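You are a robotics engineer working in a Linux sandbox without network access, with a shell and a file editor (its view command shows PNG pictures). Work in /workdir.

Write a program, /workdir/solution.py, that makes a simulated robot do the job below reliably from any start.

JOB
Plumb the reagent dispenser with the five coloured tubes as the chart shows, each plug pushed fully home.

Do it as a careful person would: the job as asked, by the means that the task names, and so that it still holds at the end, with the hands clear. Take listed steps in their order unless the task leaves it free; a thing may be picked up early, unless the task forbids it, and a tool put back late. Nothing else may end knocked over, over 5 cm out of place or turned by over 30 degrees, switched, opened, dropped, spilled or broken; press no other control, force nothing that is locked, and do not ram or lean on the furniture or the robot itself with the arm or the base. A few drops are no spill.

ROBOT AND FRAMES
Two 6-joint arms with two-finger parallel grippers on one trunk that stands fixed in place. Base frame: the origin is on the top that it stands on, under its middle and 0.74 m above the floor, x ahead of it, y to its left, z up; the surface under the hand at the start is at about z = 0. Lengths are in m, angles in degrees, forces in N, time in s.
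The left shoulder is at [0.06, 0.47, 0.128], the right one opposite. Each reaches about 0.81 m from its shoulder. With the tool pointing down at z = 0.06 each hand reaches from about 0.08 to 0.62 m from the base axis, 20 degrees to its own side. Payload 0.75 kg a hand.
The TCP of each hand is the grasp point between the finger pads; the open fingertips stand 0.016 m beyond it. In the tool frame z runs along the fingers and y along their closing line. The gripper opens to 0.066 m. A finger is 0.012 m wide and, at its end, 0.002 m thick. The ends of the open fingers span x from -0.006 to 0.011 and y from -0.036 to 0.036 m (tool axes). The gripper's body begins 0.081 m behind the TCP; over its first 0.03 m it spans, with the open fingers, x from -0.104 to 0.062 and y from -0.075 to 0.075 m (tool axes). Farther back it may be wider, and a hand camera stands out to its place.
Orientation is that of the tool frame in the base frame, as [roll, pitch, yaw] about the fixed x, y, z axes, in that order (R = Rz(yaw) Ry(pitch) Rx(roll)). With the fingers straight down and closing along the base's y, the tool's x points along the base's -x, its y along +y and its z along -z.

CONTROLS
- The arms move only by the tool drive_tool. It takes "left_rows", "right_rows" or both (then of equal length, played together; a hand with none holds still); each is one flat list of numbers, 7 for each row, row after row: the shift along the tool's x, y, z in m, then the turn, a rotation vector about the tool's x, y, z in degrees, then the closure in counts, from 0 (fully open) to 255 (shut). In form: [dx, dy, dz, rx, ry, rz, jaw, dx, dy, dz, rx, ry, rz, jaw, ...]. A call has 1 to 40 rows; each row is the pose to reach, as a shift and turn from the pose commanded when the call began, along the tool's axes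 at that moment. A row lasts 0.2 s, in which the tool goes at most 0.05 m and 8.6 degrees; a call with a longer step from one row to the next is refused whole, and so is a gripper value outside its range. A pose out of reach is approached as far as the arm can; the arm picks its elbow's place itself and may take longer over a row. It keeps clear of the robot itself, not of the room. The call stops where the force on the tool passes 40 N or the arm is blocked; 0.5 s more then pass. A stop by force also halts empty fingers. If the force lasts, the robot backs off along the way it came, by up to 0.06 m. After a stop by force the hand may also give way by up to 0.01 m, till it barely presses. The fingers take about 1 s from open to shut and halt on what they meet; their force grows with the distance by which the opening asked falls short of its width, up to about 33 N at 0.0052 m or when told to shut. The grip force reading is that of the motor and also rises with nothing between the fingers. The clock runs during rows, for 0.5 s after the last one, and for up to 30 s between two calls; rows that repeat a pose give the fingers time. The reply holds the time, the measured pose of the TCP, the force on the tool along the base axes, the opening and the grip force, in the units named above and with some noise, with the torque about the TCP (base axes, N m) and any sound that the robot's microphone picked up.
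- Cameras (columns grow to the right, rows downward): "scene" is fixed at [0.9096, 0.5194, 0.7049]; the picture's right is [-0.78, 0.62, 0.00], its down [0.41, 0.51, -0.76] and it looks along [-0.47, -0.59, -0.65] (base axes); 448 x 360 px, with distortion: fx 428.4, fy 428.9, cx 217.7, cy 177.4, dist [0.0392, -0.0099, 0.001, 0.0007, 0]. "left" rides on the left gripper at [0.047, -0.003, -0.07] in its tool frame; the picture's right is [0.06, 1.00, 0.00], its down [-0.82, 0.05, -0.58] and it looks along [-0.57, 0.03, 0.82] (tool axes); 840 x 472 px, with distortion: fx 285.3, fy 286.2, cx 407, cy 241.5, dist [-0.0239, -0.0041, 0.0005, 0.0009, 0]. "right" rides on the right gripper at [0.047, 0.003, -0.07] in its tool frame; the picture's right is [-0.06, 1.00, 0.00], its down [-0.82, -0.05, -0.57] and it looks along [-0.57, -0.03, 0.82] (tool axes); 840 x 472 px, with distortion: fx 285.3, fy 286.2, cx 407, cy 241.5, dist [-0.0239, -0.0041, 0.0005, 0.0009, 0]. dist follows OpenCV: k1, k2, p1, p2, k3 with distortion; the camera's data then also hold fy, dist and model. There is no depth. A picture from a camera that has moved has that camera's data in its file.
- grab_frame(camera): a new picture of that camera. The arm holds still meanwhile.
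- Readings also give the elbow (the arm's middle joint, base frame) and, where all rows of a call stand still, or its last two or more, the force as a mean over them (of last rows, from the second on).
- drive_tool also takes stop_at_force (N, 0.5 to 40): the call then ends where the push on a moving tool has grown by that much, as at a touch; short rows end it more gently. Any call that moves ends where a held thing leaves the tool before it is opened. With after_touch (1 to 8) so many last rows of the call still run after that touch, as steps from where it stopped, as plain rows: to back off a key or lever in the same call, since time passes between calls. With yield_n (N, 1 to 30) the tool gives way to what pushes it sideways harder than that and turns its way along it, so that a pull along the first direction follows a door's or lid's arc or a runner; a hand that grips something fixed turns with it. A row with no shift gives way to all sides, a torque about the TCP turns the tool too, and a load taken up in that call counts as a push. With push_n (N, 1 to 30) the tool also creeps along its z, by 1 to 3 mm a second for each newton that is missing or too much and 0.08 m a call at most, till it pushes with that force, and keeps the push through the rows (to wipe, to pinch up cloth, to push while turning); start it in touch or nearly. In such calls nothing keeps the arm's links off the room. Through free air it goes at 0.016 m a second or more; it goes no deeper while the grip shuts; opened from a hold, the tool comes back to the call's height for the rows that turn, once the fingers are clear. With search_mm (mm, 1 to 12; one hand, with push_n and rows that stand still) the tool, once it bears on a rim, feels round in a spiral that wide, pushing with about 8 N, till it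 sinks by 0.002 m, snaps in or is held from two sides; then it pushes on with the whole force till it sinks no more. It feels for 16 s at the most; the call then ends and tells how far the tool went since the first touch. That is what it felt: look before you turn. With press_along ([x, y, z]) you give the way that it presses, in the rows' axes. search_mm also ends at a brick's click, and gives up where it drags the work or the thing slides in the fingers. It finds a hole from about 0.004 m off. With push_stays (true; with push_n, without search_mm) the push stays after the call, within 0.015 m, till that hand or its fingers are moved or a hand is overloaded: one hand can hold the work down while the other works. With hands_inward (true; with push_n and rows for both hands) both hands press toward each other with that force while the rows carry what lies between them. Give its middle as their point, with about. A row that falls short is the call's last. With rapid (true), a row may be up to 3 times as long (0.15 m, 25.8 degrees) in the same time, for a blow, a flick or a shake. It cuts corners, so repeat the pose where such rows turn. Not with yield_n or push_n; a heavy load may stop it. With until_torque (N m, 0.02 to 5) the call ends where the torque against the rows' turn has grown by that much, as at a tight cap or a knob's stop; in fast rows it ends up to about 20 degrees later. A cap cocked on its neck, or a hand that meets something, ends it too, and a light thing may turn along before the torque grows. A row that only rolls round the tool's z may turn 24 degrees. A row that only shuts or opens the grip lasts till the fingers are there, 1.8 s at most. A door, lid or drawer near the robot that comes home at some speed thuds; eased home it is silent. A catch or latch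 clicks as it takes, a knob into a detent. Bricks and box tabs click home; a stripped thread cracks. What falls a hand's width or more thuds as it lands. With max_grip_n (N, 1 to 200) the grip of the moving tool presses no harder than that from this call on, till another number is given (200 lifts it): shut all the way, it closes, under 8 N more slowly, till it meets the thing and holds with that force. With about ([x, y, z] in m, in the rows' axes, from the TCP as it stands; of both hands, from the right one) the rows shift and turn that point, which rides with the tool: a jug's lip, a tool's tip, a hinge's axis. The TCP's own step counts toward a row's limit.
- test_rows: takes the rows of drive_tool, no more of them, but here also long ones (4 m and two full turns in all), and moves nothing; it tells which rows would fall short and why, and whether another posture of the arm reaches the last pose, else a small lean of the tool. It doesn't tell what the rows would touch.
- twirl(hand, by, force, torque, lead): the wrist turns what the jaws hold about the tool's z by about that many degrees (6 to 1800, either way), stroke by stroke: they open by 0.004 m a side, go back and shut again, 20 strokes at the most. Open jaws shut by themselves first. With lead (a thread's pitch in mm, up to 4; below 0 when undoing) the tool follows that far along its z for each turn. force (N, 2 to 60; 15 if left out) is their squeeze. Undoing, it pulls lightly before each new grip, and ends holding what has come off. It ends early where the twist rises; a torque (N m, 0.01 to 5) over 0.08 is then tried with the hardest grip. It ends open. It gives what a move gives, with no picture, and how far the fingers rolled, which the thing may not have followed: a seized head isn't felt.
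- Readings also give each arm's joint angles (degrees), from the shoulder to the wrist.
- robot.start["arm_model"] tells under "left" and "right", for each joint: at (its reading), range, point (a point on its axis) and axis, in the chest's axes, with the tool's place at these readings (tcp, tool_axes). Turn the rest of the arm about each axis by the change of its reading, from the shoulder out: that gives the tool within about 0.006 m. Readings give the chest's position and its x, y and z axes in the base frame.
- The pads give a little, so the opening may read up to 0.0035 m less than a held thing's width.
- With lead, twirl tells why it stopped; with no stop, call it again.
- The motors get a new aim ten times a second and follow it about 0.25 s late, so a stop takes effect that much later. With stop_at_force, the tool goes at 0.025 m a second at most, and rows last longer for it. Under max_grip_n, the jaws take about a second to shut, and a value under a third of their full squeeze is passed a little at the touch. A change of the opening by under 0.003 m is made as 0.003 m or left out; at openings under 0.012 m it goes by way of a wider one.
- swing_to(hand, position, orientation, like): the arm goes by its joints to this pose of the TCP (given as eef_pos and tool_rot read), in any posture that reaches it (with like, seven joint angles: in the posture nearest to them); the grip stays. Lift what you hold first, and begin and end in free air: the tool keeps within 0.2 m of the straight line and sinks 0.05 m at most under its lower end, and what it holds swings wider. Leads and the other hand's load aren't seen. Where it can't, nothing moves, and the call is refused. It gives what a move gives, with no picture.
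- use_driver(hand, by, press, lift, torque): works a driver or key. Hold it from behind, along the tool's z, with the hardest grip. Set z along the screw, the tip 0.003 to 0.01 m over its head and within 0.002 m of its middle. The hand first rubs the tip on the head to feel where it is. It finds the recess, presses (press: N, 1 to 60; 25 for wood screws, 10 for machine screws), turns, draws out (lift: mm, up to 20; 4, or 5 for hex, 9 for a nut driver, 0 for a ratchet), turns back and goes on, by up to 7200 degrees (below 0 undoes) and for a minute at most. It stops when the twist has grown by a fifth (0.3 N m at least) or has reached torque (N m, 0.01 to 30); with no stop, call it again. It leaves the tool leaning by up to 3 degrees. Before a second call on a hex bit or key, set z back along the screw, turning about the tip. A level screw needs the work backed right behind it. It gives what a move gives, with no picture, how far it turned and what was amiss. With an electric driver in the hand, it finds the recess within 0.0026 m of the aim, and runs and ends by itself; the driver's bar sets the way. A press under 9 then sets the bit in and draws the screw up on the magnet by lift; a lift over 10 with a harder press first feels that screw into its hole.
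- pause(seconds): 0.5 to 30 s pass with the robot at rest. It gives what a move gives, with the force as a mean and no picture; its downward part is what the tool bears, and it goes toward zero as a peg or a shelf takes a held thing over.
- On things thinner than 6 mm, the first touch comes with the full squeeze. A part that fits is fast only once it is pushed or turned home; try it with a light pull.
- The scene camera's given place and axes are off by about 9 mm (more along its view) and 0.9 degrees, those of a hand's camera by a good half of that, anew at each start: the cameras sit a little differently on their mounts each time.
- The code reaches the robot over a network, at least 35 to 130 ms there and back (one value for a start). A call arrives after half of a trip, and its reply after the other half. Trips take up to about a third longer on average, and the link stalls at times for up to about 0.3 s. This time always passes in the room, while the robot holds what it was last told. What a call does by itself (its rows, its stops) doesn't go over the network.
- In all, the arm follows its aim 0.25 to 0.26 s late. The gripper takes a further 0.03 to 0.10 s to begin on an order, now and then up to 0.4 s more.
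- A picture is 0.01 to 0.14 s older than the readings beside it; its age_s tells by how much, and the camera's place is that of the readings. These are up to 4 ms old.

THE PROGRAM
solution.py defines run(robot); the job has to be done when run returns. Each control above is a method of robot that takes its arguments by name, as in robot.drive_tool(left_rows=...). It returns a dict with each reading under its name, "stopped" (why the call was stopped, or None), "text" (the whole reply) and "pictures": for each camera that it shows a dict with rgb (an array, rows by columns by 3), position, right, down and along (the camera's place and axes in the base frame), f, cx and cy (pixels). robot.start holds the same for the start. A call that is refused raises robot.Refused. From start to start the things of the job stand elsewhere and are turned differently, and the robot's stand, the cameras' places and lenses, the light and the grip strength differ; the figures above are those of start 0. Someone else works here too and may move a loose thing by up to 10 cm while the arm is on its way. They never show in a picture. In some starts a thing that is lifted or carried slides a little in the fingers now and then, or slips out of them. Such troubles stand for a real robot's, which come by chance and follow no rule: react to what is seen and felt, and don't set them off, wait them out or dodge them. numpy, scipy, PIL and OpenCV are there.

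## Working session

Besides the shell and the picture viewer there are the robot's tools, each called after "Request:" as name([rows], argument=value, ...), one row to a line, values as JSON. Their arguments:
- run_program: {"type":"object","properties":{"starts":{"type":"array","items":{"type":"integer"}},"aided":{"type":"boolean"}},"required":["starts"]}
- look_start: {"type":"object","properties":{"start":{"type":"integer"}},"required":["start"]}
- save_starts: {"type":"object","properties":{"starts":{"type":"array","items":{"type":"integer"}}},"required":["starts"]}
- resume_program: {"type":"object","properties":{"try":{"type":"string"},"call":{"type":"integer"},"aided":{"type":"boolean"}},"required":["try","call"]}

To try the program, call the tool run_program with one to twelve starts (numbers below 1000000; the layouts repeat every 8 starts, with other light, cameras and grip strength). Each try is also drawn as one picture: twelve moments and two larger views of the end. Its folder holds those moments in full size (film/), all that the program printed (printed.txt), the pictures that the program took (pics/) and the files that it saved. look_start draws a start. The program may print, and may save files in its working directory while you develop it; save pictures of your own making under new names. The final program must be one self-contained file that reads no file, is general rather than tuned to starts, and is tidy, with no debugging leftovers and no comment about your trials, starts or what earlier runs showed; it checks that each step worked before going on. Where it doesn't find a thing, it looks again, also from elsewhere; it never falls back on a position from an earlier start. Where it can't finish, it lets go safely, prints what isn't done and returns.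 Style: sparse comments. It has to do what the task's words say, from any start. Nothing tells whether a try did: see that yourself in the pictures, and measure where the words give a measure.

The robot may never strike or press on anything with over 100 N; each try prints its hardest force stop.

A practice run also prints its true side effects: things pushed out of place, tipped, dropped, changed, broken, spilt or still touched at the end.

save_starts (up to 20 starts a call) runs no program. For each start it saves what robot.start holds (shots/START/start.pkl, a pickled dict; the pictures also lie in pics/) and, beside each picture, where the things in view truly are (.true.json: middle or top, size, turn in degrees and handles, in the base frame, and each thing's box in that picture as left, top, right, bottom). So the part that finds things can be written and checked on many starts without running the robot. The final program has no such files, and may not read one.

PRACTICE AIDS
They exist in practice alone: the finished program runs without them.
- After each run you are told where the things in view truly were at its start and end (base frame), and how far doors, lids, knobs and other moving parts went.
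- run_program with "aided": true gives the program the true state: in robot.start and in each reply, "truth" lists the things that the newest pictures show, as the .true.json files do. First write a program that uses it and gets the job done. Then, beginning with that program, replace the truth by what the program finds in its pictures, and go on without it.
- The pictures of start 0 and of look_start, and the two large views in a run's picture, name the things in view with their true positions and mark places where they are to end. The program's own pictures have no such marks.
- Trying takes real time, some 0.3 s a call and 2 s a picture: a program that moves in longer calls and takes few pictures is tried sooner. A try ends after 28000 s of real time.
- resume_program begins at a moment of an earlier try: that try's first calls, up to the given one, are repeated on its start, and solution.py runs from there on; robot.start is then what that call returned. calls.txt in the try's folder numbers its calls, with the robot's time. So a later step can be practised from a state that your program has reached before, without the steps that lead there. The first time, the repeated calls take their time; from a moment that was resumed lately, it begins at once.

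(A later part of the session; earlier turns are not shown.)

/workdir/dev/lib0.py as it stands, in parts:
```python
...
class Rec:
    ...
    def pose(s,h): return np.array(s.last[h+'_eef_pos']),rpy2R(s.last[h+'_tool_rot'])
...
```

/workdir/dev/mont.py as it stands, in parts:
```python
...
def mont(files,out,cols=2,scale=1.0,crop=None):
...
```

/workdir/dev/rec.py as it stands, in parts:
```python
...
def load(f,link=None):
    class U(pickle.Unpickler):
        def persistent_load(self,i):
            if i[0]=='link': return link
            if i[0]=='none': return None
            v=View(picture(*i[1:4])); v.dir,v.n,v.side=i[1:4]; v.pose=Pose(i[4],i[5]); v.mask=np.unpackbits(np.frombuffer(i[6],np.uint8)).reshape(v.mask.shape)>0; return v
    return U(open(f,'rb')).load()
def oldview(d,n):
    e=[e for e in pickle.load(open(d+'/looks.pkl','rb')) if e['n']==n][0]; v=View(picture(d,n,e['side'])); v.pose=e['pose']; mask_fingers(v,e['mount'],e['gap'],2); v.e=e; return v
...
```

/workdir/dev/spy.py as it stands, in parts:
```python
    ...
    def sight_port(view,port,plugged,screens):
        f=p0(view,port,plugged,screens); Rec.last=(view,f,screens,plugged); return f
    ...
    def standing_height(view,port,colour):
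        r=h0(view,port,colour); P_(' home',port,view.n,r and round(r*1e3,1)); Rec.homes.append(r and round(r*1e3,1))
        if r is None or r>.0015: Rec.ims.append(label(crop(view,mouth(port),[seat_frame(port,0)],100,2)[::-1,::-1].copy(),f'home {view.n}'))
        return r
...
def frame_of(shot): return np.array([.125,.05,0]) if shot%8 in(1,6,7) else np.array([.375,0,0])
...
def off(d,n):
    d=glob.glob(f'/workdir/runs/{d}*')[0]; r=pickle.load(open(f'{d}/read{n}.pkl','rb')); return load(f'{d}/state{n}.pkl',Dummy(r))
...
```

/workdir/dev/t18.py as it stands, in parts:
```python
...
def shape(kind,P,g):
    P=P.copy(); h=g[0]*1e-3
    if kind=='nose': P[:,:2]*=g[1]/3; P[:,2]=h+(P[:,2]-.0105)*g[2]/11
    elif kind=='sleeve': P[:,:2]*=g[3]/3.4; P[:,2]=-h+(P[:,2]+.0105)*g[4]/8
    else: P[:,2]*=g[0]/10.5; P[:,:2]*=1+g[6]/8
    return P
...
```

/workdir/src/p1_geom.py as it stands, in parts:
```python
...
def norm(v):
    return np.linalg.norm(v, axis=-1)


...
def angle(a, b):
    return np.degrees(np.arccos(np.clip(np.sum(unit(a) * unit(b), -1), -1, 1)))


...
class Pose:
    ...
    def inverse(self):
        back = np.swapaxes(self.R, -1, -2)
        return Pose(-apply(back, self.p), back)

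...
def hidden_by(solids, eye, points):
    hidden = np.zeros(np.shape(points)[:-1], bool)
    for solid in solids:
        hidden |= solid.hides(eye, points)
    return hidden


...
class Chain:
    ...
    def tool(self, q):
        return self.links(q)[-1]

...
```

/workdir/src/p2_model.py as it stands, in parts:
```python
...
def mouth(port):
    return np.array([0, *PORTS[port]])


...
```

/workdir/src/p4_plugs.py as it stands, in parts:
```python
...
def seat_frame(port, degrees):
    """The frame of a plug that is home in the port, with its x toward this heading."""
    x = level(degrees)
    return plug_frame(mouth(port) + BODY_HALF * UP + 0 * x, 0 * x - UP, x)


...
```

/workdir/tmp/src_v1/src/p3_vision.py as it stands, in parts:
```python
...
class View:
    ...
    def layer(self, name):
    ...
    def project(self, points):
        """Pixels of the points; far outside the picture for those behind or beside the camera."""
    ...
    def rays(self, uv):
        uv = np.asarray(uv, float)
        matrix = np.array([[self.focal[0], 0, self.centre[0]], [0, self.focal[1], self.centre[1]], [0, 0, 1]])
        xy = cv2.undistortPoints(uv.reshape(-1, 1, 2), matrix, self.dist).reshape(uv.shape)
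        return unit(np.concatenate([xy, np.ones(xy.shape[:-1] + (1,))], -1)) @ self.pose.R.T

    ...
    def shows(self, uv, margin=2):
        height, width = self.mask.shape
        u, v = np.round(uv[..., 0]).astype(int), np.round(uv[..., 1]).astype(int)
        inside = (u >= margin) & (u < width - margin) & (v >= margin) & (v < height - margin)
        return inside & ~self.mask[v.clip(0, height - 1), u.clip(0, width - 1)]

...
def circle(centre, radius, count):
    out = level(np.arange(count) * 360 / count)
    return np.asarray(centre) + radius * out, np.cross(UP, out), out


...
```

View /workdir/runs/029_start1/film.png

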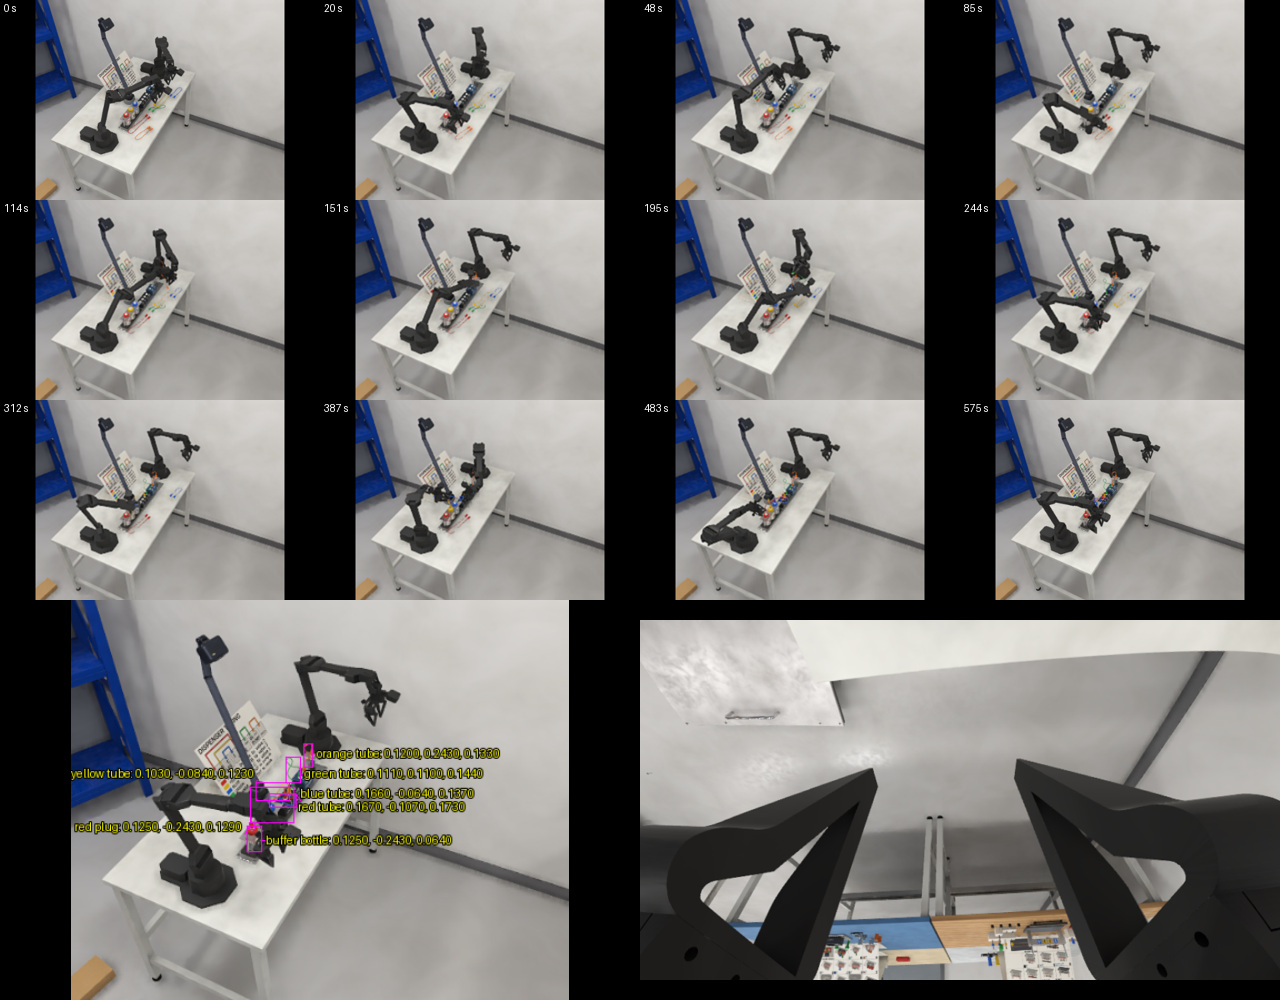

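```bash
cd /workdir; grep 'TROUBLE 294' runs/029_start3/log.txt | cut -c200-; awk '/## call 488/{f=1} f' runs/029_start3/log.txt | grep -v '^$' | grep -v '^ follow\|^ held' | cut -c1-250
```

```text
, -169.0, 90)] ['advance', 'pick', 'close_in', 'grab', 'grip', 'drive']
## call 488 t=784 cpu=124 green seated [] held ['l'] unsure [] 
 hanging want [0.11 0.09 0.1 ] at [0.071 0.068 0.128] held l [0.035 0.061 0.336] [-0.94 -0.35 -0.01] tilt 38 cost 2.4
## call 505 t=817 cpu=130 green seated [] held ['l', 'r'] unsure [] 
 port valve OUT hd 146 fix [-0.6  0.7 -0.3 -0.2  0.4 -0.3] 42 0.75 tip [-1.7 -1.4  4.4] tilt 1.5
 [1N 10.9 ] [4N 8.8 ] [7N 7.7 ] [8N 4.9 ] [11N 1.0 snap] [0N 1.0 ] home valve OUT 137 1.1
## call 520 t=839 cpu=131 green seated ['valve OUT'] held ['r'] unsure [] 
 port pump IN hd -146 fix [-0.2 -0.8 -0.6 -0.   0.1  0.1] 31 0.67 tip [-3.5  0.4  3. ] tilt 2.9
 [1N 11.2 ] [4N 7.7 ] [8N 5.5 ] [11N 1.3 snap] [0N 1.2 ] home pump IN 139 0.6
## call 550 t=891 cpu=139 blue seated ['valve 1', 'bottle C'] held [] unsure ['bottle C'] 
 home bottle C 146 None
 TROUBLE 560 the fingers did not close on the plug [([-0.001, -0.071, 0.071], -76.0, 4), ([-0.066, 0.115, 0.008], 156.0, 90)] ['advance', 'retake', 'grab']
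## call 560 t=905 cpu=139 blue seated ['valve 1'] held [] unsure [] 
 TROUBLE 578 no loose plug within reach [([-0.001, -0.071, 0.071], -76.0, 4), ([-0.066, 0.115, 0.008], 156.0, 90)] ['advance', 'pick']
## call 578 t=944 cpu=150 blue seated ['valve 1'] held [] unsure [] 
 TROUBLE 595 the plug is no longer where it was [([-0.001, -0.071, 0.071], -76.0, 4), ([-0.066, 0.115, 0.008], 156.0, 90)] ['advance', 'pick', 'close_in']
## call 595 t=976 cpu=159 blue seated ['valve 1'] held [] unsure [] STUCK
 home valve 1 162 1.9
 [-8N 5.9 ] [-11N 44.9 pop] held l 163 gap 0.0146 pad [-0.5  0.  -0.1] lean 56.3 chg [ 1.2 -0.   0.7 -5.6  3.5 -4.7]
## call 607 t=995 cpu=159 blue seated [] held ['l'] unsure [] 
 TROUBLE 608 the arm was stopped: stopped in row 19 (left hand): the arm was blocked; the commanded pose is now the measured one [([0.009, -0.108, 0.414], -47.0, 97), ([-0.035, -0.026, 0.265], 140.0, 25)] ['advance', 'catch', 'dangle', 'present', 'ho
## call 608 t=1000 cpu=161 blue seated [] held ['l'] unsure [] 
 hanging want [ 0.11 -0.06  0.13] at [ 0.008 -0.028  0.229] held l [ 0.054 -0.098  0.386] [-0.83 -0.54  0.14] tilt 25 cost 3.2
 TROUBLE 624 the fingers did not close on the plug [([0.051, -0.1, 0.386], -54.0, 98), ([0.018, -0.011, 0.232], 129.0, 23)] ['advance', 'catch', 'close_in', 'grab']
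## call 625 t=1029 cpu=166 blue seated [] held ['l'] unsure [] STUCK
## call 628 t=1038 cpu=167 blue seated [] held [] unsure [] 
## call 645 t=1063 cpu=169 blue seated [] held ['l'] unsure [] 
 hanging want [ 0.17 -0.06  0.1 ] at [ 0.144 -0.085  0.121] held l [ 0.148 -0.086  0.387] [-0.35 -0.4   0.85] tilt 29 cost 3.4
 TROUBLE 658 a pose is out of reach [([0.146, -0.088, 0.387], 53.0, 149), ([0.142, -0.082, 0.119], 101.0, 29)] ['advance', 'catch', 'close_in', 'settle', 'slide', 'straight']
## call 658 t=1094 cpu=176 blue seated [] held ['l'] unsure [] 
 hanging want [ 0.17 -0.06  0.13] at [ 0.152 -0.088  0.147] held l [ 0.129 -0.094  0.412] [-0.63 -0.56  0.53] tilt 25 cost 4.8
 hanging want [ 0.17 -0.06  0.13] at [ 0.171 -0.059  0.133] held l [ 0.15  -0.063  0.396] [-0.63 -0.56  0.53] tilt 30 cost 3.5
## call 682 t=1140 cpu=191 blue seated [] held ['l', 'r'] unsure [] 
## call 686 t=1152 cpu=191 blue seated [] held ['r'] unsure [] 
 hanging want [0.14 0.03 0.1 ] at [0.177 0.046 0.139] held r [ 0.196 -0.013  0.356] [ 0.77 -0.62  0.15] tilt 51 cost 2.3
## call 705 t=1185 cpu=196 blue seated [] held ['l', 'r'] unsure [] 
 port valve 1 hd 100 fix [-1.5  0.5  0.1  0.4  0.1 -0.1] 19 0.73 tip [-2.6 -1.9  6.2] tilt 2.1
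 port valve 1 hd 101 fix [-1.5  0.6 -0.6  0.2  0.1 -0.2] 19 0.79 tip [ 0.6 -0.1  4.8] tilt 3.2
 [1N 10.9 ] [4N 9.9 ] [7N 7.4 ] [8N 6.0 ] [11N 1.8 snap] [0N 1.9 ] home valve 1 193 1.6
## call 723 t=1208 cpu=197 blue seated ['valve 1'] held ['r'] unsure [] 
 port bottle C hd -175 fix [-0.1 -0.6 -0.4  0.2 -0.1  0.1] 46 0.68 tip [-1.3  0.   4.7] tilt 0.6
 [1N 10.0 ] [4N 8.6 ] [7N 6.4 ] [8N 4.9 ] [11N 1.1 snap] [0N 1.2 ] home bottle C 195 1.0
## call 761 t=1276 cpu=207 red seated ['valve 2', 'bottle A'] held [] unsure ['valve 2', 'valve 3', 'bottle B'] 
 home valve 2 205 None
 TROUBLE 771 the fingers did not close on the plug [([0.0, -0.292, 0.132], -86.0, 3), ([0.165, -0.004, 0.01], -95.0, 101)] ['advance', 'retake', 'grab']
## call 771 t=1294 cpu=207 red seated ['bottle A'] held [] unsure ['valve 3', 'bottle B'] 
 TROUBLE 780 a pose is out of reach [([0.0, -0.292, 0.132], -86.0, 3), ([0.165, -0.004, 0.01], -95.0, 101)] ['advance', 'pick', 'close_in', 'settle', 'slide', 'straight']
## call 780 t=1318 cpu=211 red seated ['bottle A'] held [] unsure ['valve 3', 'bottle B'] 
 TROUBLE 786 no loose plug within reach [([0.0, -0.292, 0.132], -86.0, 3), ([0.165, -0.004, 0.01], -95.0, 101)] ['advance', 'pick']
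## call 786 t=1332 cpu=212 red seated ['bottle A'] held [] unsure ['valve 3', 'bottle B'] STUCK
 home bottle A 211 3.7
 [-8N 13.2 ] held r 212 gap 0.0145 pad [ 1.  -0.  -0.5] lean 53.6 chg [-0.4  0.   1.   9.3  0.9  8.7]
## call 796 t=1345 cpu=213 red seated [] held ['r'] unsure ['valve 3', 'bottle B'] 
 hanging want [0.11 0.03 0.07] at [0.088 0.077 0.045] held r [0.054 0.073 0.461] [-0.8   0.57  0.18] tilt 31 cost 4.8
 hanging want [0.14 0.03 0.07] at [0.145 0.005 0.055] held r [0.11  0.033 0.484] [-0.62  0.76  0.17] tilt 34 cost 2.8
## call 820 t=1394 cpu=227 red seated [] held ['l', 'r'] unsure ['valve 3', 'bottle B'] 
## call 822 t=1397 cpu=227 red seated [] held ['r'] unsure ['valve 3', 'bottle B'] 
 hanging want [0.11 0.   0.07] at [0.087 0.045 0.052] held r [0.049 0.041 0.463] [-0.82  0.55  0.16] tilt 29 cost 2.6
## call 840 t=1429 cpu=236 red seated [] held ['l', 'r'] unsure ['valve 3', 'bottle B'] 
 port valve 2 hd 90 fix [-0.9  0.7 -0.4  0.2  0.2 -0.2] 0 0.0 tip [-2.1 -1.1  4.8] tilt 4.7
 port valve 2 hd 90 fix [-1.   0.2 -0.6 -0.   0.1 -0.2] 0 0.0 tip [1.5 0.5 5.5] tilt 4.0
 port valve 2 hd 90 fix [-1.   0.6 -0.2  0.3 -0.  -0.2] 0 0.0 tip [ 0.2 -0.8  3.2] tilt 2.7
 [1N 11.7 ] [4N 8.9 ] [7N 7.2 ] [8N 5.5 ] [11N 1.9 snap] [0N 1.9 ] home valve 2 230 None
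## call 860 t=1453 cpu=238 red seated ['valve 2'] held ['r'] unsure ['valve 3', 'bottle B'] 
 port bottle A hd -91 fix [-1.1 -2.5 -2.   0.1 -0.1 -0.2] 17 0.24 tip [-1.9 -0.1  6.4] tilt 2.1
 [1N 10.0 ] [4N 8.2 ] [8N 6.5 ] [11N 6.0 ] [14N 5.2 ] [17N 3.4 ] [20N 1.0 ] [23N -4.1 ] [26N -4.3 ] [0N -4.0 ] home bottle A 232 4.0
 TROUBLE 880 the plug in bottle A is not home [([0.001, -0.292, 0.132], -118.0, 2), ([0.0, -0.036, 0.07], -160.0, 2)] ['advance', 'insert', 'push_home']
## call 880 t=1480 cpu=238 red seated ['valve 2', 'bottle A'] held [] unsure ['valve 3', 'bottle B', 'bottle A'] 
 home bottle A 233 4.1
 [8N -0.4 snap] [0N -0.3 ] home bottle A 234 1.0
## call 891 t=1494 cpu=239 yellow seated ['valve 3', 'bottle B'] held [] unsure ['valve 3', 'bottle B'] 
 home valve 3 235 None
 TROUBLE 899 the fingers did not close on the plug [([0.138, 0.099, 0.008], 168.0, 92), ([0.128, 0.052, 0.008], -146.0, 97)] ['advance', 'retake', 'grab']
## call 899 t=1505 cpu=239 yellow seated ['bottle B'] held [] unsure ['bottle B'] 
 home bottle B 236 None
 TROUBLE 908 the fingers did not close on the plug [([0.138, 0.099, 0.008], 168.0, 92), ([0.128, 0.052, 0.008], -146.0, 97)] ['advance', 'retake', 'grab']
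## call 908 t=1521 cpu=240 yellow seated [] held [] unsure [] 
## call 925 t=1549 cpu=243 yellow seated [] held ['l'] unsure [] 
 hanging want [0.11 0.03 0.1 ] at [0.104 0.047 0.091] held l [ 0.088 -0.     0.498] [-0.34 -0.51  0.79] tilt 45 cost 3.5
## call 941 t=1581 cpu=249 yellow seated [] held ['l', 'r'] unsure [] 
## call 944 t=1589 cpu=250 yellow seated [] held ['r'] unsure [] 
 hanging want [0.11 0.   0.13] at [0.094 0.036 0.12 ] held r [0.057 0.043 0.497] [-0.79  0.6   0.16] tilt 27 cost 2.5
## call 961 t=1620 cpu=257 yellow seated [] held ['l', 'r'] unsure [] 
 port valve 3 hd 154 fix [-0.9  0.7 -0.3 -0.3  0.4 -0.4] 47 0.75 tip [-3.1 -0.3  4.2] tilt 2.5
 [1N 10.6 ] [4N 7.5 ] [8N 5.6 ] [11N 1.6 snap] [0N 1.7 ] home valve 3 255 1.0
## call 975 t=1639 cpu=257 yellow seated ['valve 3'] held ['r'] unsure [] 
 port bottle B hd -30 fix [ 0.7 -0.5  0.  -0.  -0.1  0.3] 32 0.47 tip [-0.4 -0.1  3.3] tilt 2.1
 [1N 10.8 ] [4N 10.3 ] [7N 10.2 ] [1N 10.7 ] [4N 10.4 ] [1N 10.2 ] [4N 8.1 ] [8N 0.6 snap] [0N 0.5 ] home bottle B 257 1.4
```

View /workdir/runs/029_start3/m.png

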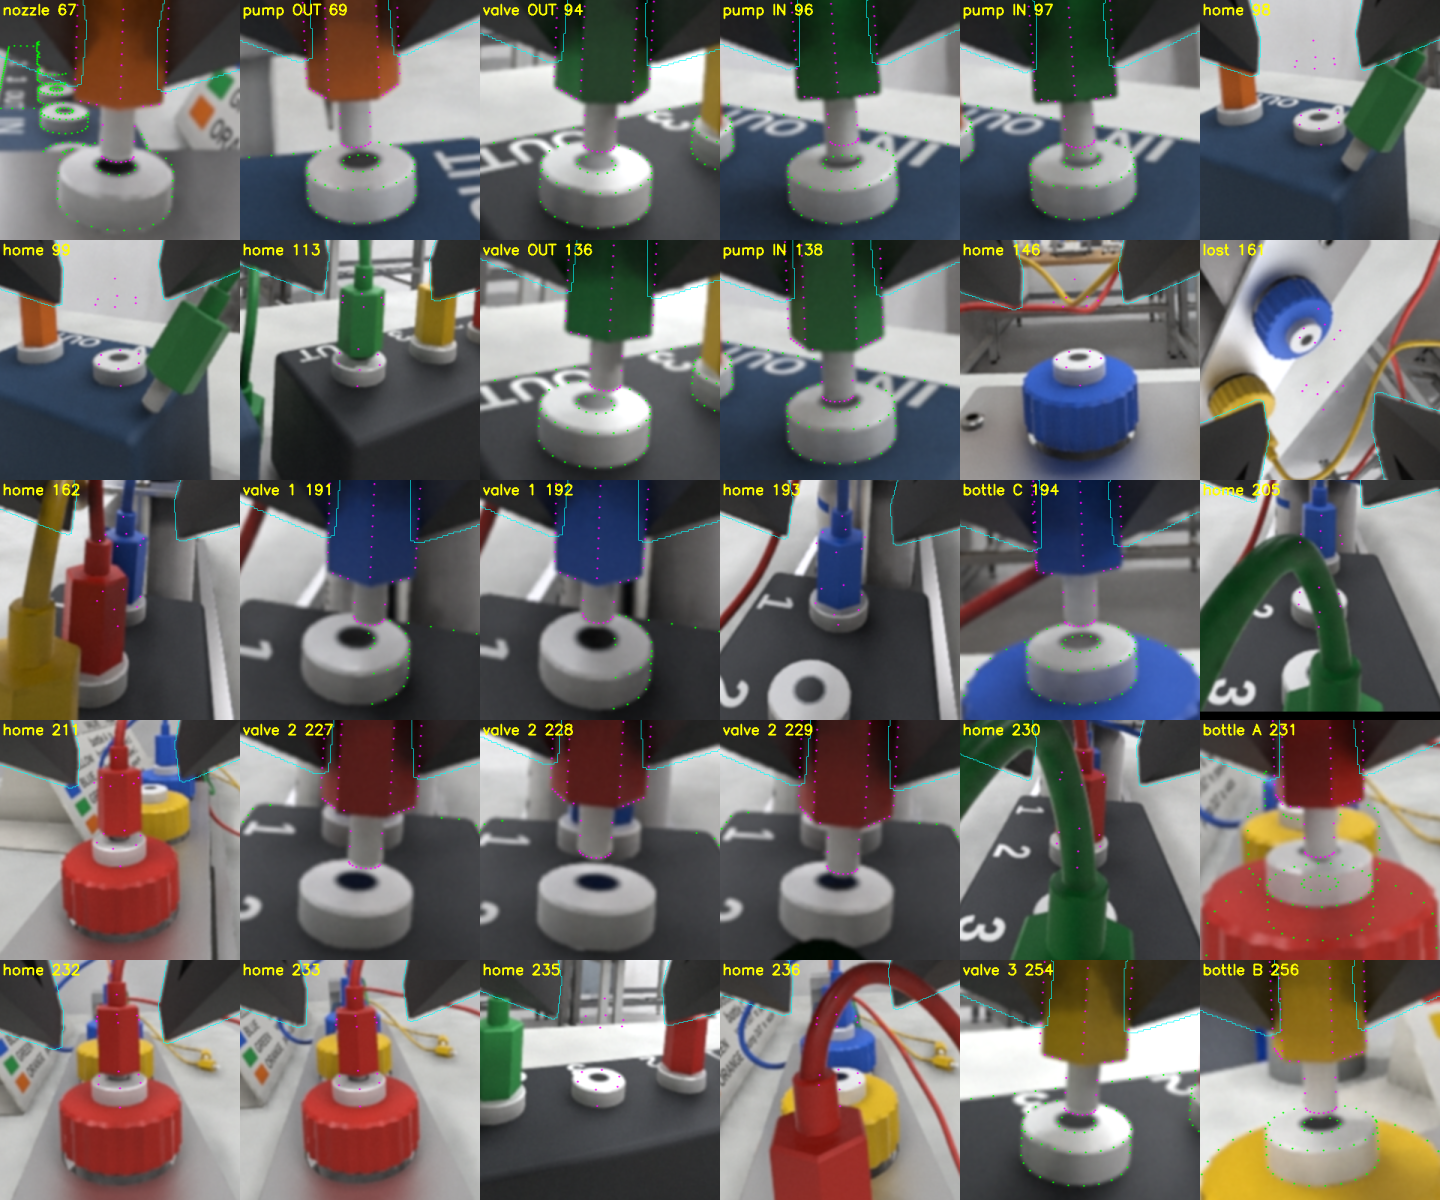

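```bash
cd /workdir/dev; cat > tl.py <<'E'
"""timeline of seated plugs from the truth in an aided run"""
from spy import *
import sys
def timeline(d):
    F=frame_of(int(d.split('start')[1])); last={}; out=[]
    for e in pickle.load(open(d+'/looks.pkl','rb')):
        for t in e['truth'] or []:
            if not t['name'].endswith('plug'): continue
            p=np.array(t['centre'])-F
            for port in PORTS:
                s=seat_frame(port,0).p
                if norm((p-s)[:2])<.005 and p[2]-s[2]<.008:
                    st='home' if p[2]-s[2]<.0008 else f'up{(p[2]-s[2])*1e3:.0f}'
                    if port in last and last[port][0]=='home' and st!='home': out.append(f"{port} {st} between calls {last[port][1]} and {e['call']}")
                    last[port]=(st,e['call'],t['name'])
        for port,(st,c,name) in list(last.items()):
            ps=[np.array(t['centre'])-F for t in e['truth'] or [] if t['name']==name]
            if len(ps)==2 and min(norm(p-seat_frame(port,0).p) for p in ps)>.01: out.append(f"{port} out between calls {c} and {e['call']}"); del last[port]
    return out
if __name__=='__main__':
    for a in sys.argv[1:]:
        for d in sorted(glob.glob(f'/workdir/runs/{a}*')): print(os.path.basename(d),timeline(d))
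E
python tl.py 029; cd ..; python - <<'E'
import pickle
L=pickle.load(open('/workdir/runs/029_start3/looks.pkl','rb'))
for e in L:
    if 90<e['call']<560: print(e['call'],e['side'][0],e['n'],[ [round(t['centre'][0]-.375,3)]+t['centre'][1:] for t in e['truth'] if t['name']=='blue plug' and abs(t['centre'][1]+.072)>.004 or t['name']=='blue tube'],end=' | ') if any(t['name']=='blue plug' for t in e['truth']) and e['n']%3==0 else 0
E
ls runs/029_start3/film
```

```text
029_start1 []
029_start3 ['valve OUT up2 between calls 366 and 370', 'bottle C out between calls 366 and 370', 'valve OUT out between calls 437 and 444', 'valve 1 out between calls 599 and 607', 'bottle A up1 between calls 607 and 613', 'valve 2 out between calls 607 and 613', 'valve 3 out between calls 607 and 613', 'bottle B out between calls 607 and 613', 'pump IN up5 between calls 765 and 774', 'bottle A out between calls 789 and 796']
00_0s.png
01_50s.png
02_100s.png
03_161s.png
04_263s.png
05_405s.png
06_563s.png
07_781s.png
08_966s.png
09_1192s.png
10_1400s.png
11_1696s.pngTraceback (most recent call last):
  File "<stdin>", line 2, in <module>
ModuleNotFoundError: No module named 'core'
```

View /workdir/runs/029_start3/film.png

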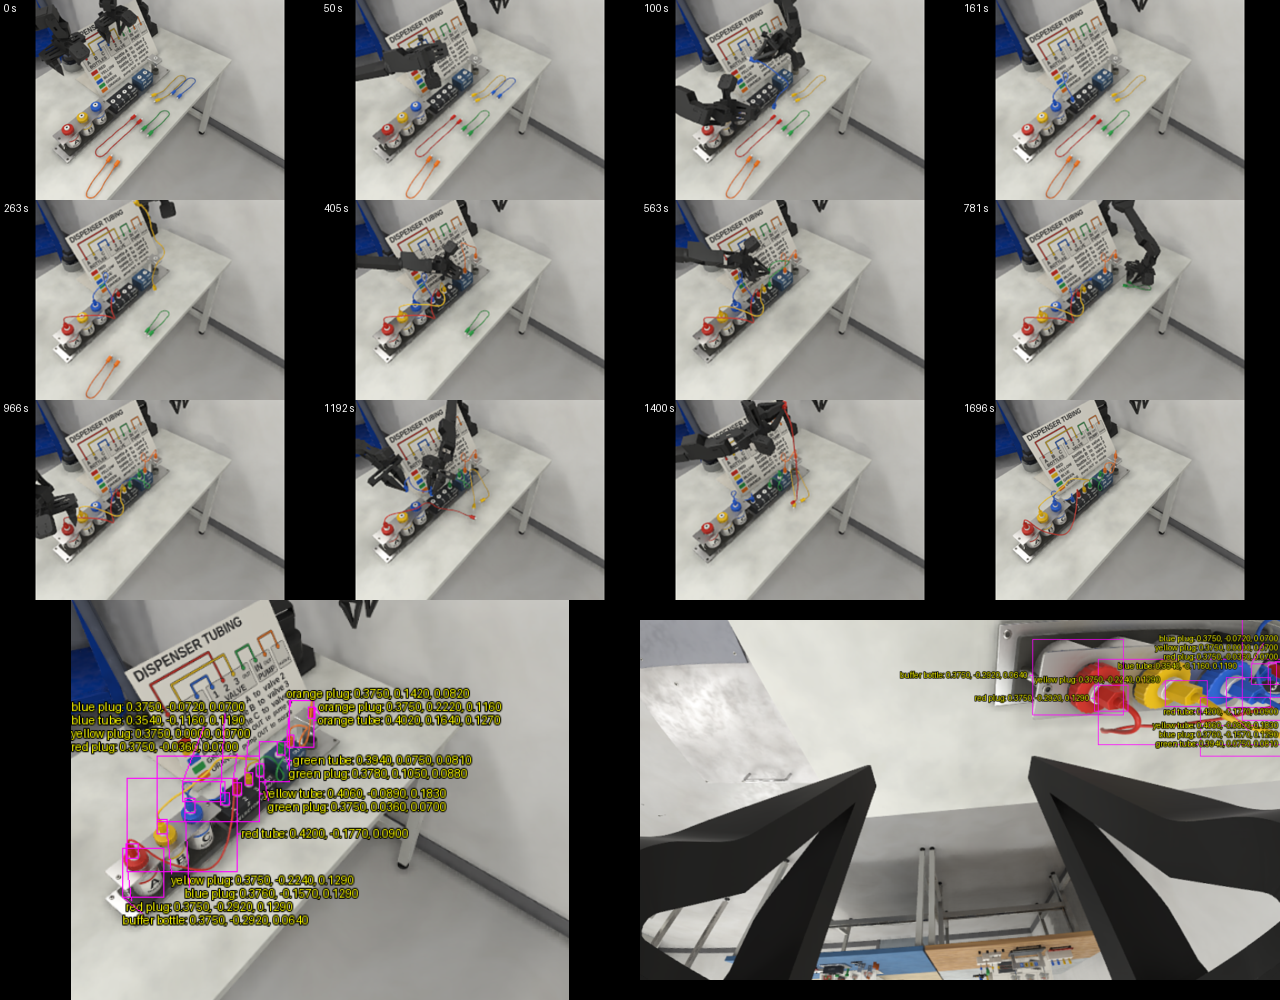

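```bash
cd /workdir/dev; cat > pics.py <<'E'
import sys,glob,os,mont
d=glob.glob(f'/workdir/runs/{sys.argv[1]}*')[0]
fs=sorted((x for x in glob.glob(d+'/pics/*.png') if '/000_' not in x),key=lambda x:int(os.path.basename(x).split('_')[0]))
if os.path.exists(d+'/skip'): fs=fs[1:]
import cv2
ims=[]
for n in sys.argv[4:]:
    im=cv2.imread(fs[int(n)-1]); im=im if 'scene' in fs[int(n)-1] else im[::-1,::-1].copy(); cv2.putText(im,n+' '+fs[int(n)-1].split('_')[-1][:-4],(4,24),0,.8,(0,255,255),2); ims.append(im)
mont.mont(ims,'/workdir/tmp/m.png',int(sys.argv[2]),float(sys.argv[3]))
E
python pics.py 029_start3 2 .8 90 93 94 95 96 97; python - <<'E'
from spy import *
for e in pickle.load(open('/workdir/runs/029_start3/looks.pkl','rb')):
    if 92<=e['n']<=96: print(e['call'],e['side'][0],e['n'],(e['pose']@e['mount'].inverse()).p.round(3),[(t['name'][0]+t['name'][-4],(np.array(t['centre'])-[.375,0,0]).round(3).tolist()) for t in e['truth'] if t['name'][:2] in('bl','gr')])
for n in (352,366):
    j=off('029_start3',n); print([(a.tool.p.round(3),a.tool.R[:,2].round(2),a.q.round()) for a in j.arms],j.tubes[-1].tether)
E
```

```text
351 l 92 [0.139 0.148 0.343] [('bt', [-0.003, -0.095, 0.172]), ('bp', [0.0, -0.072, 0.07]), ('bp', [0.0, -0.157, 0.129]), ('gt', [0.162, 0.076, 0.273]), ('gp', [0.158, 0.091, 0.147]), ('gp', [0.152, 0.152, 0.347])]
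352 r 93 [0.154 0.083 0.157] [('bt', [-0.003, -0.095, 0.172]), ('bp', [0.0, -0.072, 0.07]), ('bp', [0.0, -0.157, 0.129]), ('gt', [0.162, 0.076, 0.273]), ('gp', [0.158, 0.091, 0.147]), ('gp', [0.152, 0.152, 0.347])]
356 l 94 [-0.007  0.041  0.095] [('bt', [-0.014, -0.099, 0.172]), ('bp', [0.0, -0.072, 0.07]), ('bp', [0.0, -0.157, 0.129]), ('gt', [0.02, 0.057, 0.19]), ('gp', [0.03, 0.012, 0.182]), ('gp', [-0.001, 0.036, 0.083])]
366 l 95 [-0.027  0.054  0.104] [('bt', [-0.014, -0.099, 0.172]), ('bp', [0.0, -0.072, 0.07]), ('bp', [0.0, -0.157, 0.129]), ('gt', [0.022, 0.058, 0.18]), ('gp', [0.029, 0.012, 0.183]), ('gp', [0.0, 0.036, 0.07])]
370 r 96 [-0.006  0.097  0.107] [('bt', [-0.063, 0.001, 0.106]), ('bp', [-0.001, -0.07, 0.071]), ('bp', [-0.057, 0.022, 0.176]), ('gt', [0.041, 0.09, 0.111]), ('gp', [0.0, 0.102, 0.094]), ('gp', [0.0, 0.036, 0.073])]
[(array([0.139, 0.148, 0.343]), array([0.96, 0.  , 0.26]), array([  51.,   15.,   97., -124.,   62.,   32.])), (array([0.154, 0.083, 0.157]), array([ 0.51,  0.69, -0.52]), array([49., 46., 50.,  8., 26.,  4.]))] 0.1664981318912306
[(array([-0.027,  0.054,  0.104]), array([ 0.66, -0.45, -0.6 ]), array([ 65.,  12., 116., -85.,  23.,  96.])), (array([0.026, 0.005, 0.194]), array([ 0.34,  0.72, -0.61]), array([ 51.,  16.,  90.,  27.,  25., -35.]))] 0.1664981318912306
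```

View /workdir/tmp/m.png

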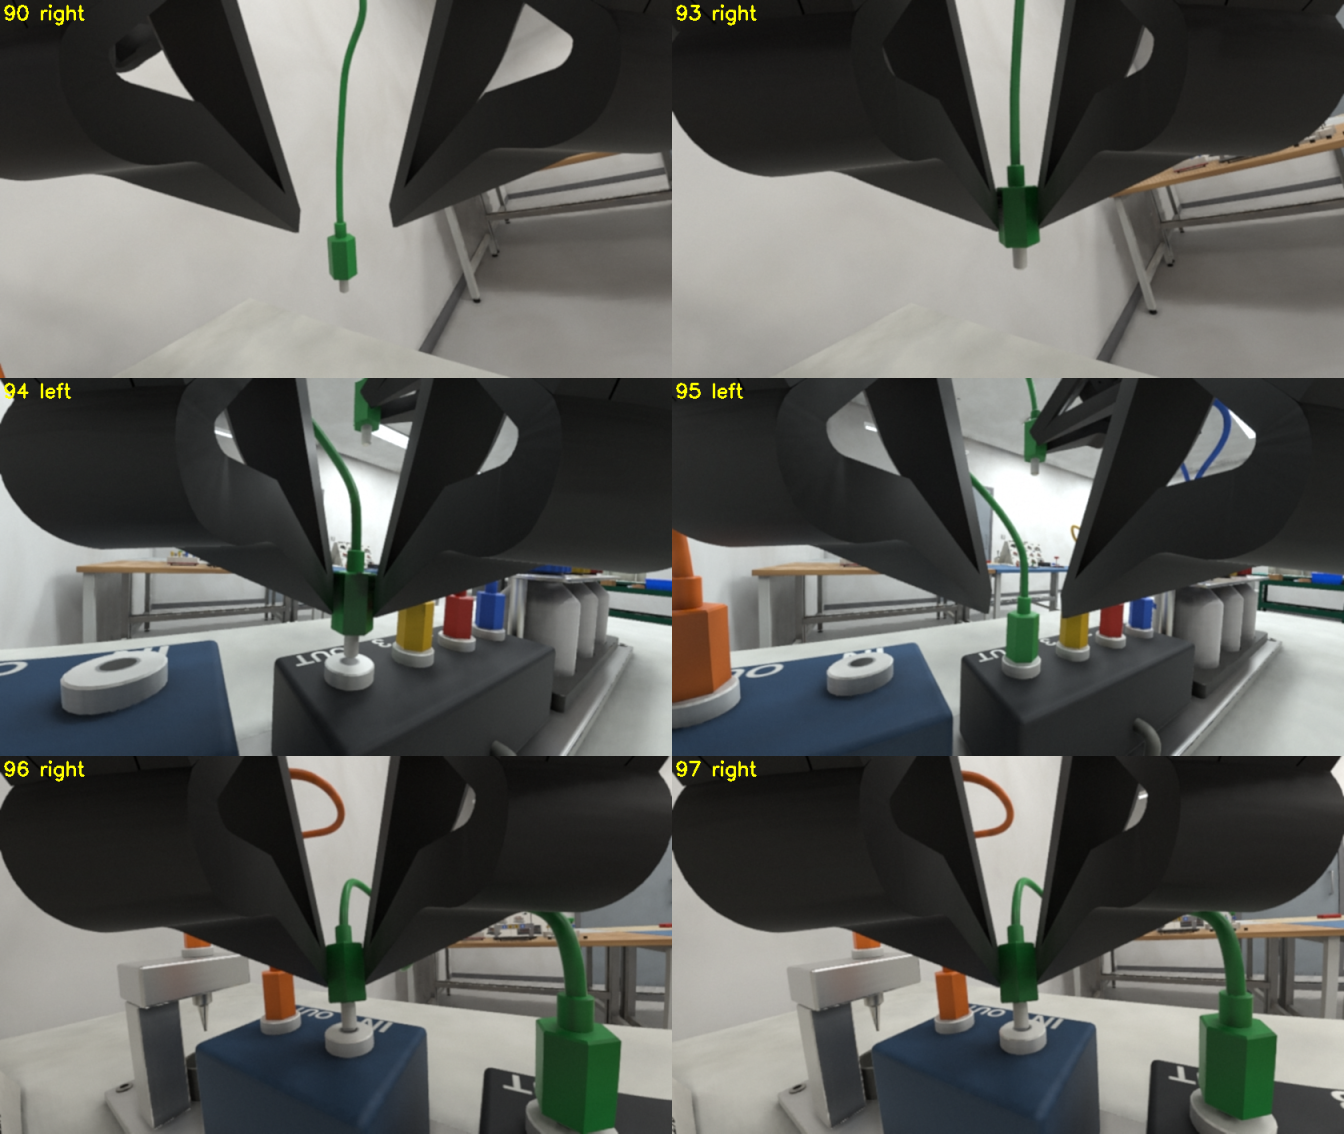

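```bash
cd /workdir/dev; cat > t23.py <<'E'
from spy import *
import sys
COL={'bottle A':'red','valve 2':'red','bottle B':'yellow','valve 3':'yellow','bottle C':'blue','valve 1':'blue','valve OUT':'green','pump IN':'green','pump OUT':'orange','nozzle':'orange'}
for d,ns in (('029_start3',list(range(140,146))+list(range(196,205))+list(range(258,266))),('029_start1',range(0,0))):
    d='/workdir/runs/'+d; L=pickle.load(open(d+'/looks.pkl','rb')); F=frame_of(int(d.split('start')[1]))
    for e in L:
        if e['n'] not in ns: continue
        v=oldview(d,e['n']); row=[]
        for port,c in COL.items():
            s=seat_frame(port,0).p
            if not v.shows(v.project(s),8) or norm(s-v.pose.p)>.36 or hidden_by(DISPENSER,v.pose.p,s[None])[0]: continue
            t=[np.array(t['centre'])-F for t in e['truth'] if t['name']==c+' plug']; t=[p for p in t if norm(p-s)<.01]
            f=sight_port(v,port,COL,[]); h=standing_height(v.at(f.frame),port,c)
            el=90-angle(v.pose.p-s,UP)
            row.append(f"{port[0]}{port.split()[-1][:2]} d{norm(s-v.pose.p)*100:.0f} e{el:.0f} {round((t[0][2]-s[2])*1e3,1) if t else '-'}:{h and round(h*1e3,1)}")
        print(e['n'],' | '.join(row))
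E
python t23.py
```

```text
140 v2 d32 e47 -0.6:2.5 | v3 d35 e42 -0.6:0.7 | bC d21 e57 -:None | v1 d30 e51 0.4:3.3
141 bA d28 e82 -0.6:None | bB d29 e76 -0.6:None | bC d31 e64 -:None
142 bA d33 e64 -0.6:4.0 | bB d31 e75 -0.6:None | bC d30 e84 -:None
143 bA d24 e51 -0.6:0.5 | bB d22 e60 -0.6:0.6 | bC d21 e61 -:None | v1 d29 e59 0.4:4.5
144 pOU d34 e53 -0.6:0.2 | nno d27 e60 -0.6:-0.4
145 v2 d33 e44 -0.6:1.2 | v3 d31 e48 -0.6:2.0 | v1 d36 e40 0.4:-0.0 | vOU d29 e53 -0.6:1.0 | pIN d25 e59 -0.6:0.3 | pOU d24 e63 -0.6:-0.0 | nno d22 e59 -0.6:-0.2
196 v2 d29 e54 -:None | v3 d32 e49 -:None | bC d19 e70 -0.6:7.1 | v1 d27 e60 -0.6:1.7 | vOU d34 e44 -0.6:1.7
197 bA d33 e41 2.4:3.4 | v2 d29 e75 -:None | bB d29 e50 -:None | v3 d29 e72 -:None | bC d25 e60 -0.6:None | v1 d29 e75 -0.6:5.2 | vOU d30 e68 -0.6:1.8
198 bA d26 e37 2.4:3.3 | v2 d25 e58 -:None | bB d22 e46 -:None | v3 d27 e54 -:None | bC d19 e54 -0.6:-0.0 | v1 d25 e62 -0.6:1.2 | vOU d29 e49 -0.6:1.5
199 v2 d32 e47 -:None | v3 d30 e51 -:None | v1 d35 e43 -0.6:1.6 | vOU d28 e56 -0.6:1.7 | pIN d25 e63 -0.6:0.5 | pOU d25 e66 -0.6:0.3
200 v2 d33 e45 -:None | v3 d31 e49 -:None | v1 d36 e41 -0.6:1.9 | vOU d29 e54 -0.6:3.4 | pIN d25 e63 -0.6:1.5 | pOU d24 e69 -0.6:0.8 | nno d20 e68 -0.6:-0.9
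201 v2 d26 e74 -:None | v3 d26 e81 -:None | v1 d28 e67 -0.6:3.9 | vOU d25 e84 -0.6:9.1 | pIN d25 e73 -0.6:1.2 | pOU d27 e65 -0.6:1.0 | nno d28 e47 -0.6:-0.9
202 bA d27 e60 2.4:4.9 | bB d30 e51 -:None | bC d34 e43 -0.6:1.7
203 bA d20 e67 2.4:4.4 | bB d23 e53 -:None | bC d28 e42 -0.6:1.4
204 bA d28 e78 2.4:None | bB d27 e86 -:None | bC d28 e73 -0.6:3.5
258 pOU d34 e54 -0.6:0.2 | nno d27 e62 -0.6:0.4
259 v2 d34 e50 -0.6:3.5 | v3 d32 e55 -0.6:3.4 | vOU d30 e60 -0.6:4.7 | pIN d26 e72 5.4:5.5 | pOU d25 e80 -0.6:3.0 | nno d22 e80 -0.6:1.6
260 bA d19 e68 -0.6:0.7 | v2 d33 e47 -0.6:0.3 | bB d19 e70 -0.6:4.0 | v3 d35 e43 -0.6:1.3 | bC d21 e58 -0.6:1.1 | v1 d30 e52 -0.6:2.6
261 bA d26 e62 -0.6:1.1 | bB d30 e52 -0.6:2.2 | bC d34 e43 -0.6:1.1
```

```bash
cd /workdir; cat >> src/p4_plugs.py <<'E'


def strands(view, colour):
    """Per pixel: 2 on a thin line of the colour, 1 close to one, 0 where something else of colour may hide one, else -1."""
    key = (colour, "strands")
    if key not in view.layers:
        def grown(mask, size):
            return cv2.dilate(mask.astype(np.uint8), cv2.getStructuringElement(cv2.MORPH_ELLIPSE, (size, size))) > 0

        own = view.layer(colour) > 0.45
        thin = own & ~grown(~grown(~own, 11), 15) & ~view.mask
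        view.layers[key] = np.select([thin, grown(thin, 7), grown(view.layer(CHROMA) > 0.25, 5)], [2, 1, 0], -1).astype(np.int8)
    return view.layers[key]


def trace_tube(views, colour, ends, length, screens):
    """Points along a tube between these two ends, on which the pictures agree."""
    def within(points):
        return (norm(points - ends[0]) + norm(points - ends[1]) < length) & (points[..., 2] > 0)

    points = [np.zeros((0, 3))]
    for view in views:
        uv = 3.0 * np.argwhere(strands(view, colour)[::3, ::3] == 2)[:, ::-1]
        if len(uv):
            along = view.pose.p + view.rays(uv)[:, None] * np.arange(0.08, 0.5, 0.004)[:, None]
            points.append(along[within(along)])
    points, votes = np.vstack(points), []
    for view in views:
        uv = view.project(points)
        u, v = (np.round(uv[:, k]).astype(int).clip(0, view.mask.shape[1 - k] - 1) for k in (0, 1))
        votes.append(view.shows(uv) * strands(view, colour)[v, u].clip(-1, 1))
    votes = np.array(votes)
    keep = np.sum(votes > 0, 0) >= 2
    points, votes = points[keep], votes[:, keep]
    votes *= np.array([~hidden_by(screens, view.pose.p, points) for view in views])
    pro, contra = np.sum(votes > 0, 0), np.sum(votes < 0, 0)
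    return np.unique(np.round(points[pro >= 2 + 2 * contra] / 0.005), axis=0) * 0.005
E
cd dev; cat > t24.py <<'E'
from spy import *
import sys
W={'red':('bottle A','valve 2'),'yellow':('bottle B','valve 3'),'blue':('bottle C','valve 1'),'green':('valve OUT','pump IN'),'orange':('pump OUT','nozzle')}
BGR={'red':(0,0,255),'yellow':(0,200,220),'blue':(255,60,0),'green':(0,160,0),'orange':(0,120,255)}
def ortho(clouds,arms=()):
    im=np.full((2*340,760,3),255,np.uint8)
    def px(p,k): return (int(400+p[1]*1000),int(170+p[0]*1000)) if k==0 else (int(400+p[1]*1000),int(670-p[2]*1000))
    for k in (0,1):
        for b in (PLATE,VALVE,PUMP,RACK,NOZZLE_HEAD): cv2.rectangle(im,px(b.lo,k),px(b.hi,k),(160,160,160),1)
        for port in PORTS: cv2.circle(im,px(mouth(port),k),8,(100,100,100),1)
        for c,P in clouds.items():
            for p in P: cv2.circle(im,px(p,k),2,BGR[c],-1)
        for C,R in arms:
            for p,r in zip(C,R): cv2.circle(im,px(p,k),int(r*1000),(200,0,200),1)
    return im
if __name__=='__main__':
  ims=[]
  for d,n in (('029_start3',6),('029_start1',6)):
    d='/workdir/runs/'+d; L=pickle.load(open(d+'/looks.pkl','rb')); vs=[oldview(d,e['n']) for e in L[-n:]]; print([v.pose.p.round(2) for v in vs])
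    t=time.time(); clouds={}
    for c,(a,b) in W.items():
        ends=[seat_frame(p,0).out(TAIL) for p in (a,b)]; length=.23+.77*abs(PORTS[a][0]-PORTS[b][0])-.07
        clouds[c]=trace_tube(vs,c,ends,length,DISPENSER)
    print(time.time()-t,{c:len(p) for c,p in clouds.items()}); ims.append(ortho(clouds))
  mont.mont(ims,'/workdir/tmp/m.png',2,1)
E
python t24.py
```

```text
[array([ 0.07, -0.27,  0.15]), array([ 0.1 , -0.28,  0.17]), array([-0.08,  0.32,  0.36]), array([0.01, 0.18, 0.33]), array([-0.06, -0.25,  0.31]), array([-0.06, -0.4 ,  0.36])]
1.2994821071624756 {'red': 1233, 'yellow': 1056, 'blue': 958, 'green': 681, 'orange': 762}
[array([-0.12, -0.27,  0.17]), array([0.07, 0.34, 0.35]), array([0.14, 0.22, 0.3 ]), array([ 0.07, -0.4 ,  0.34]), array([ 0.12, -0.25,  0.31]), array([ 0.06, -0.11,  0.32])]
1.137807846069336 {'red': 911, 'yellow': 1081, 'blue': 540, 'green': 602, 'orange': 427}
```

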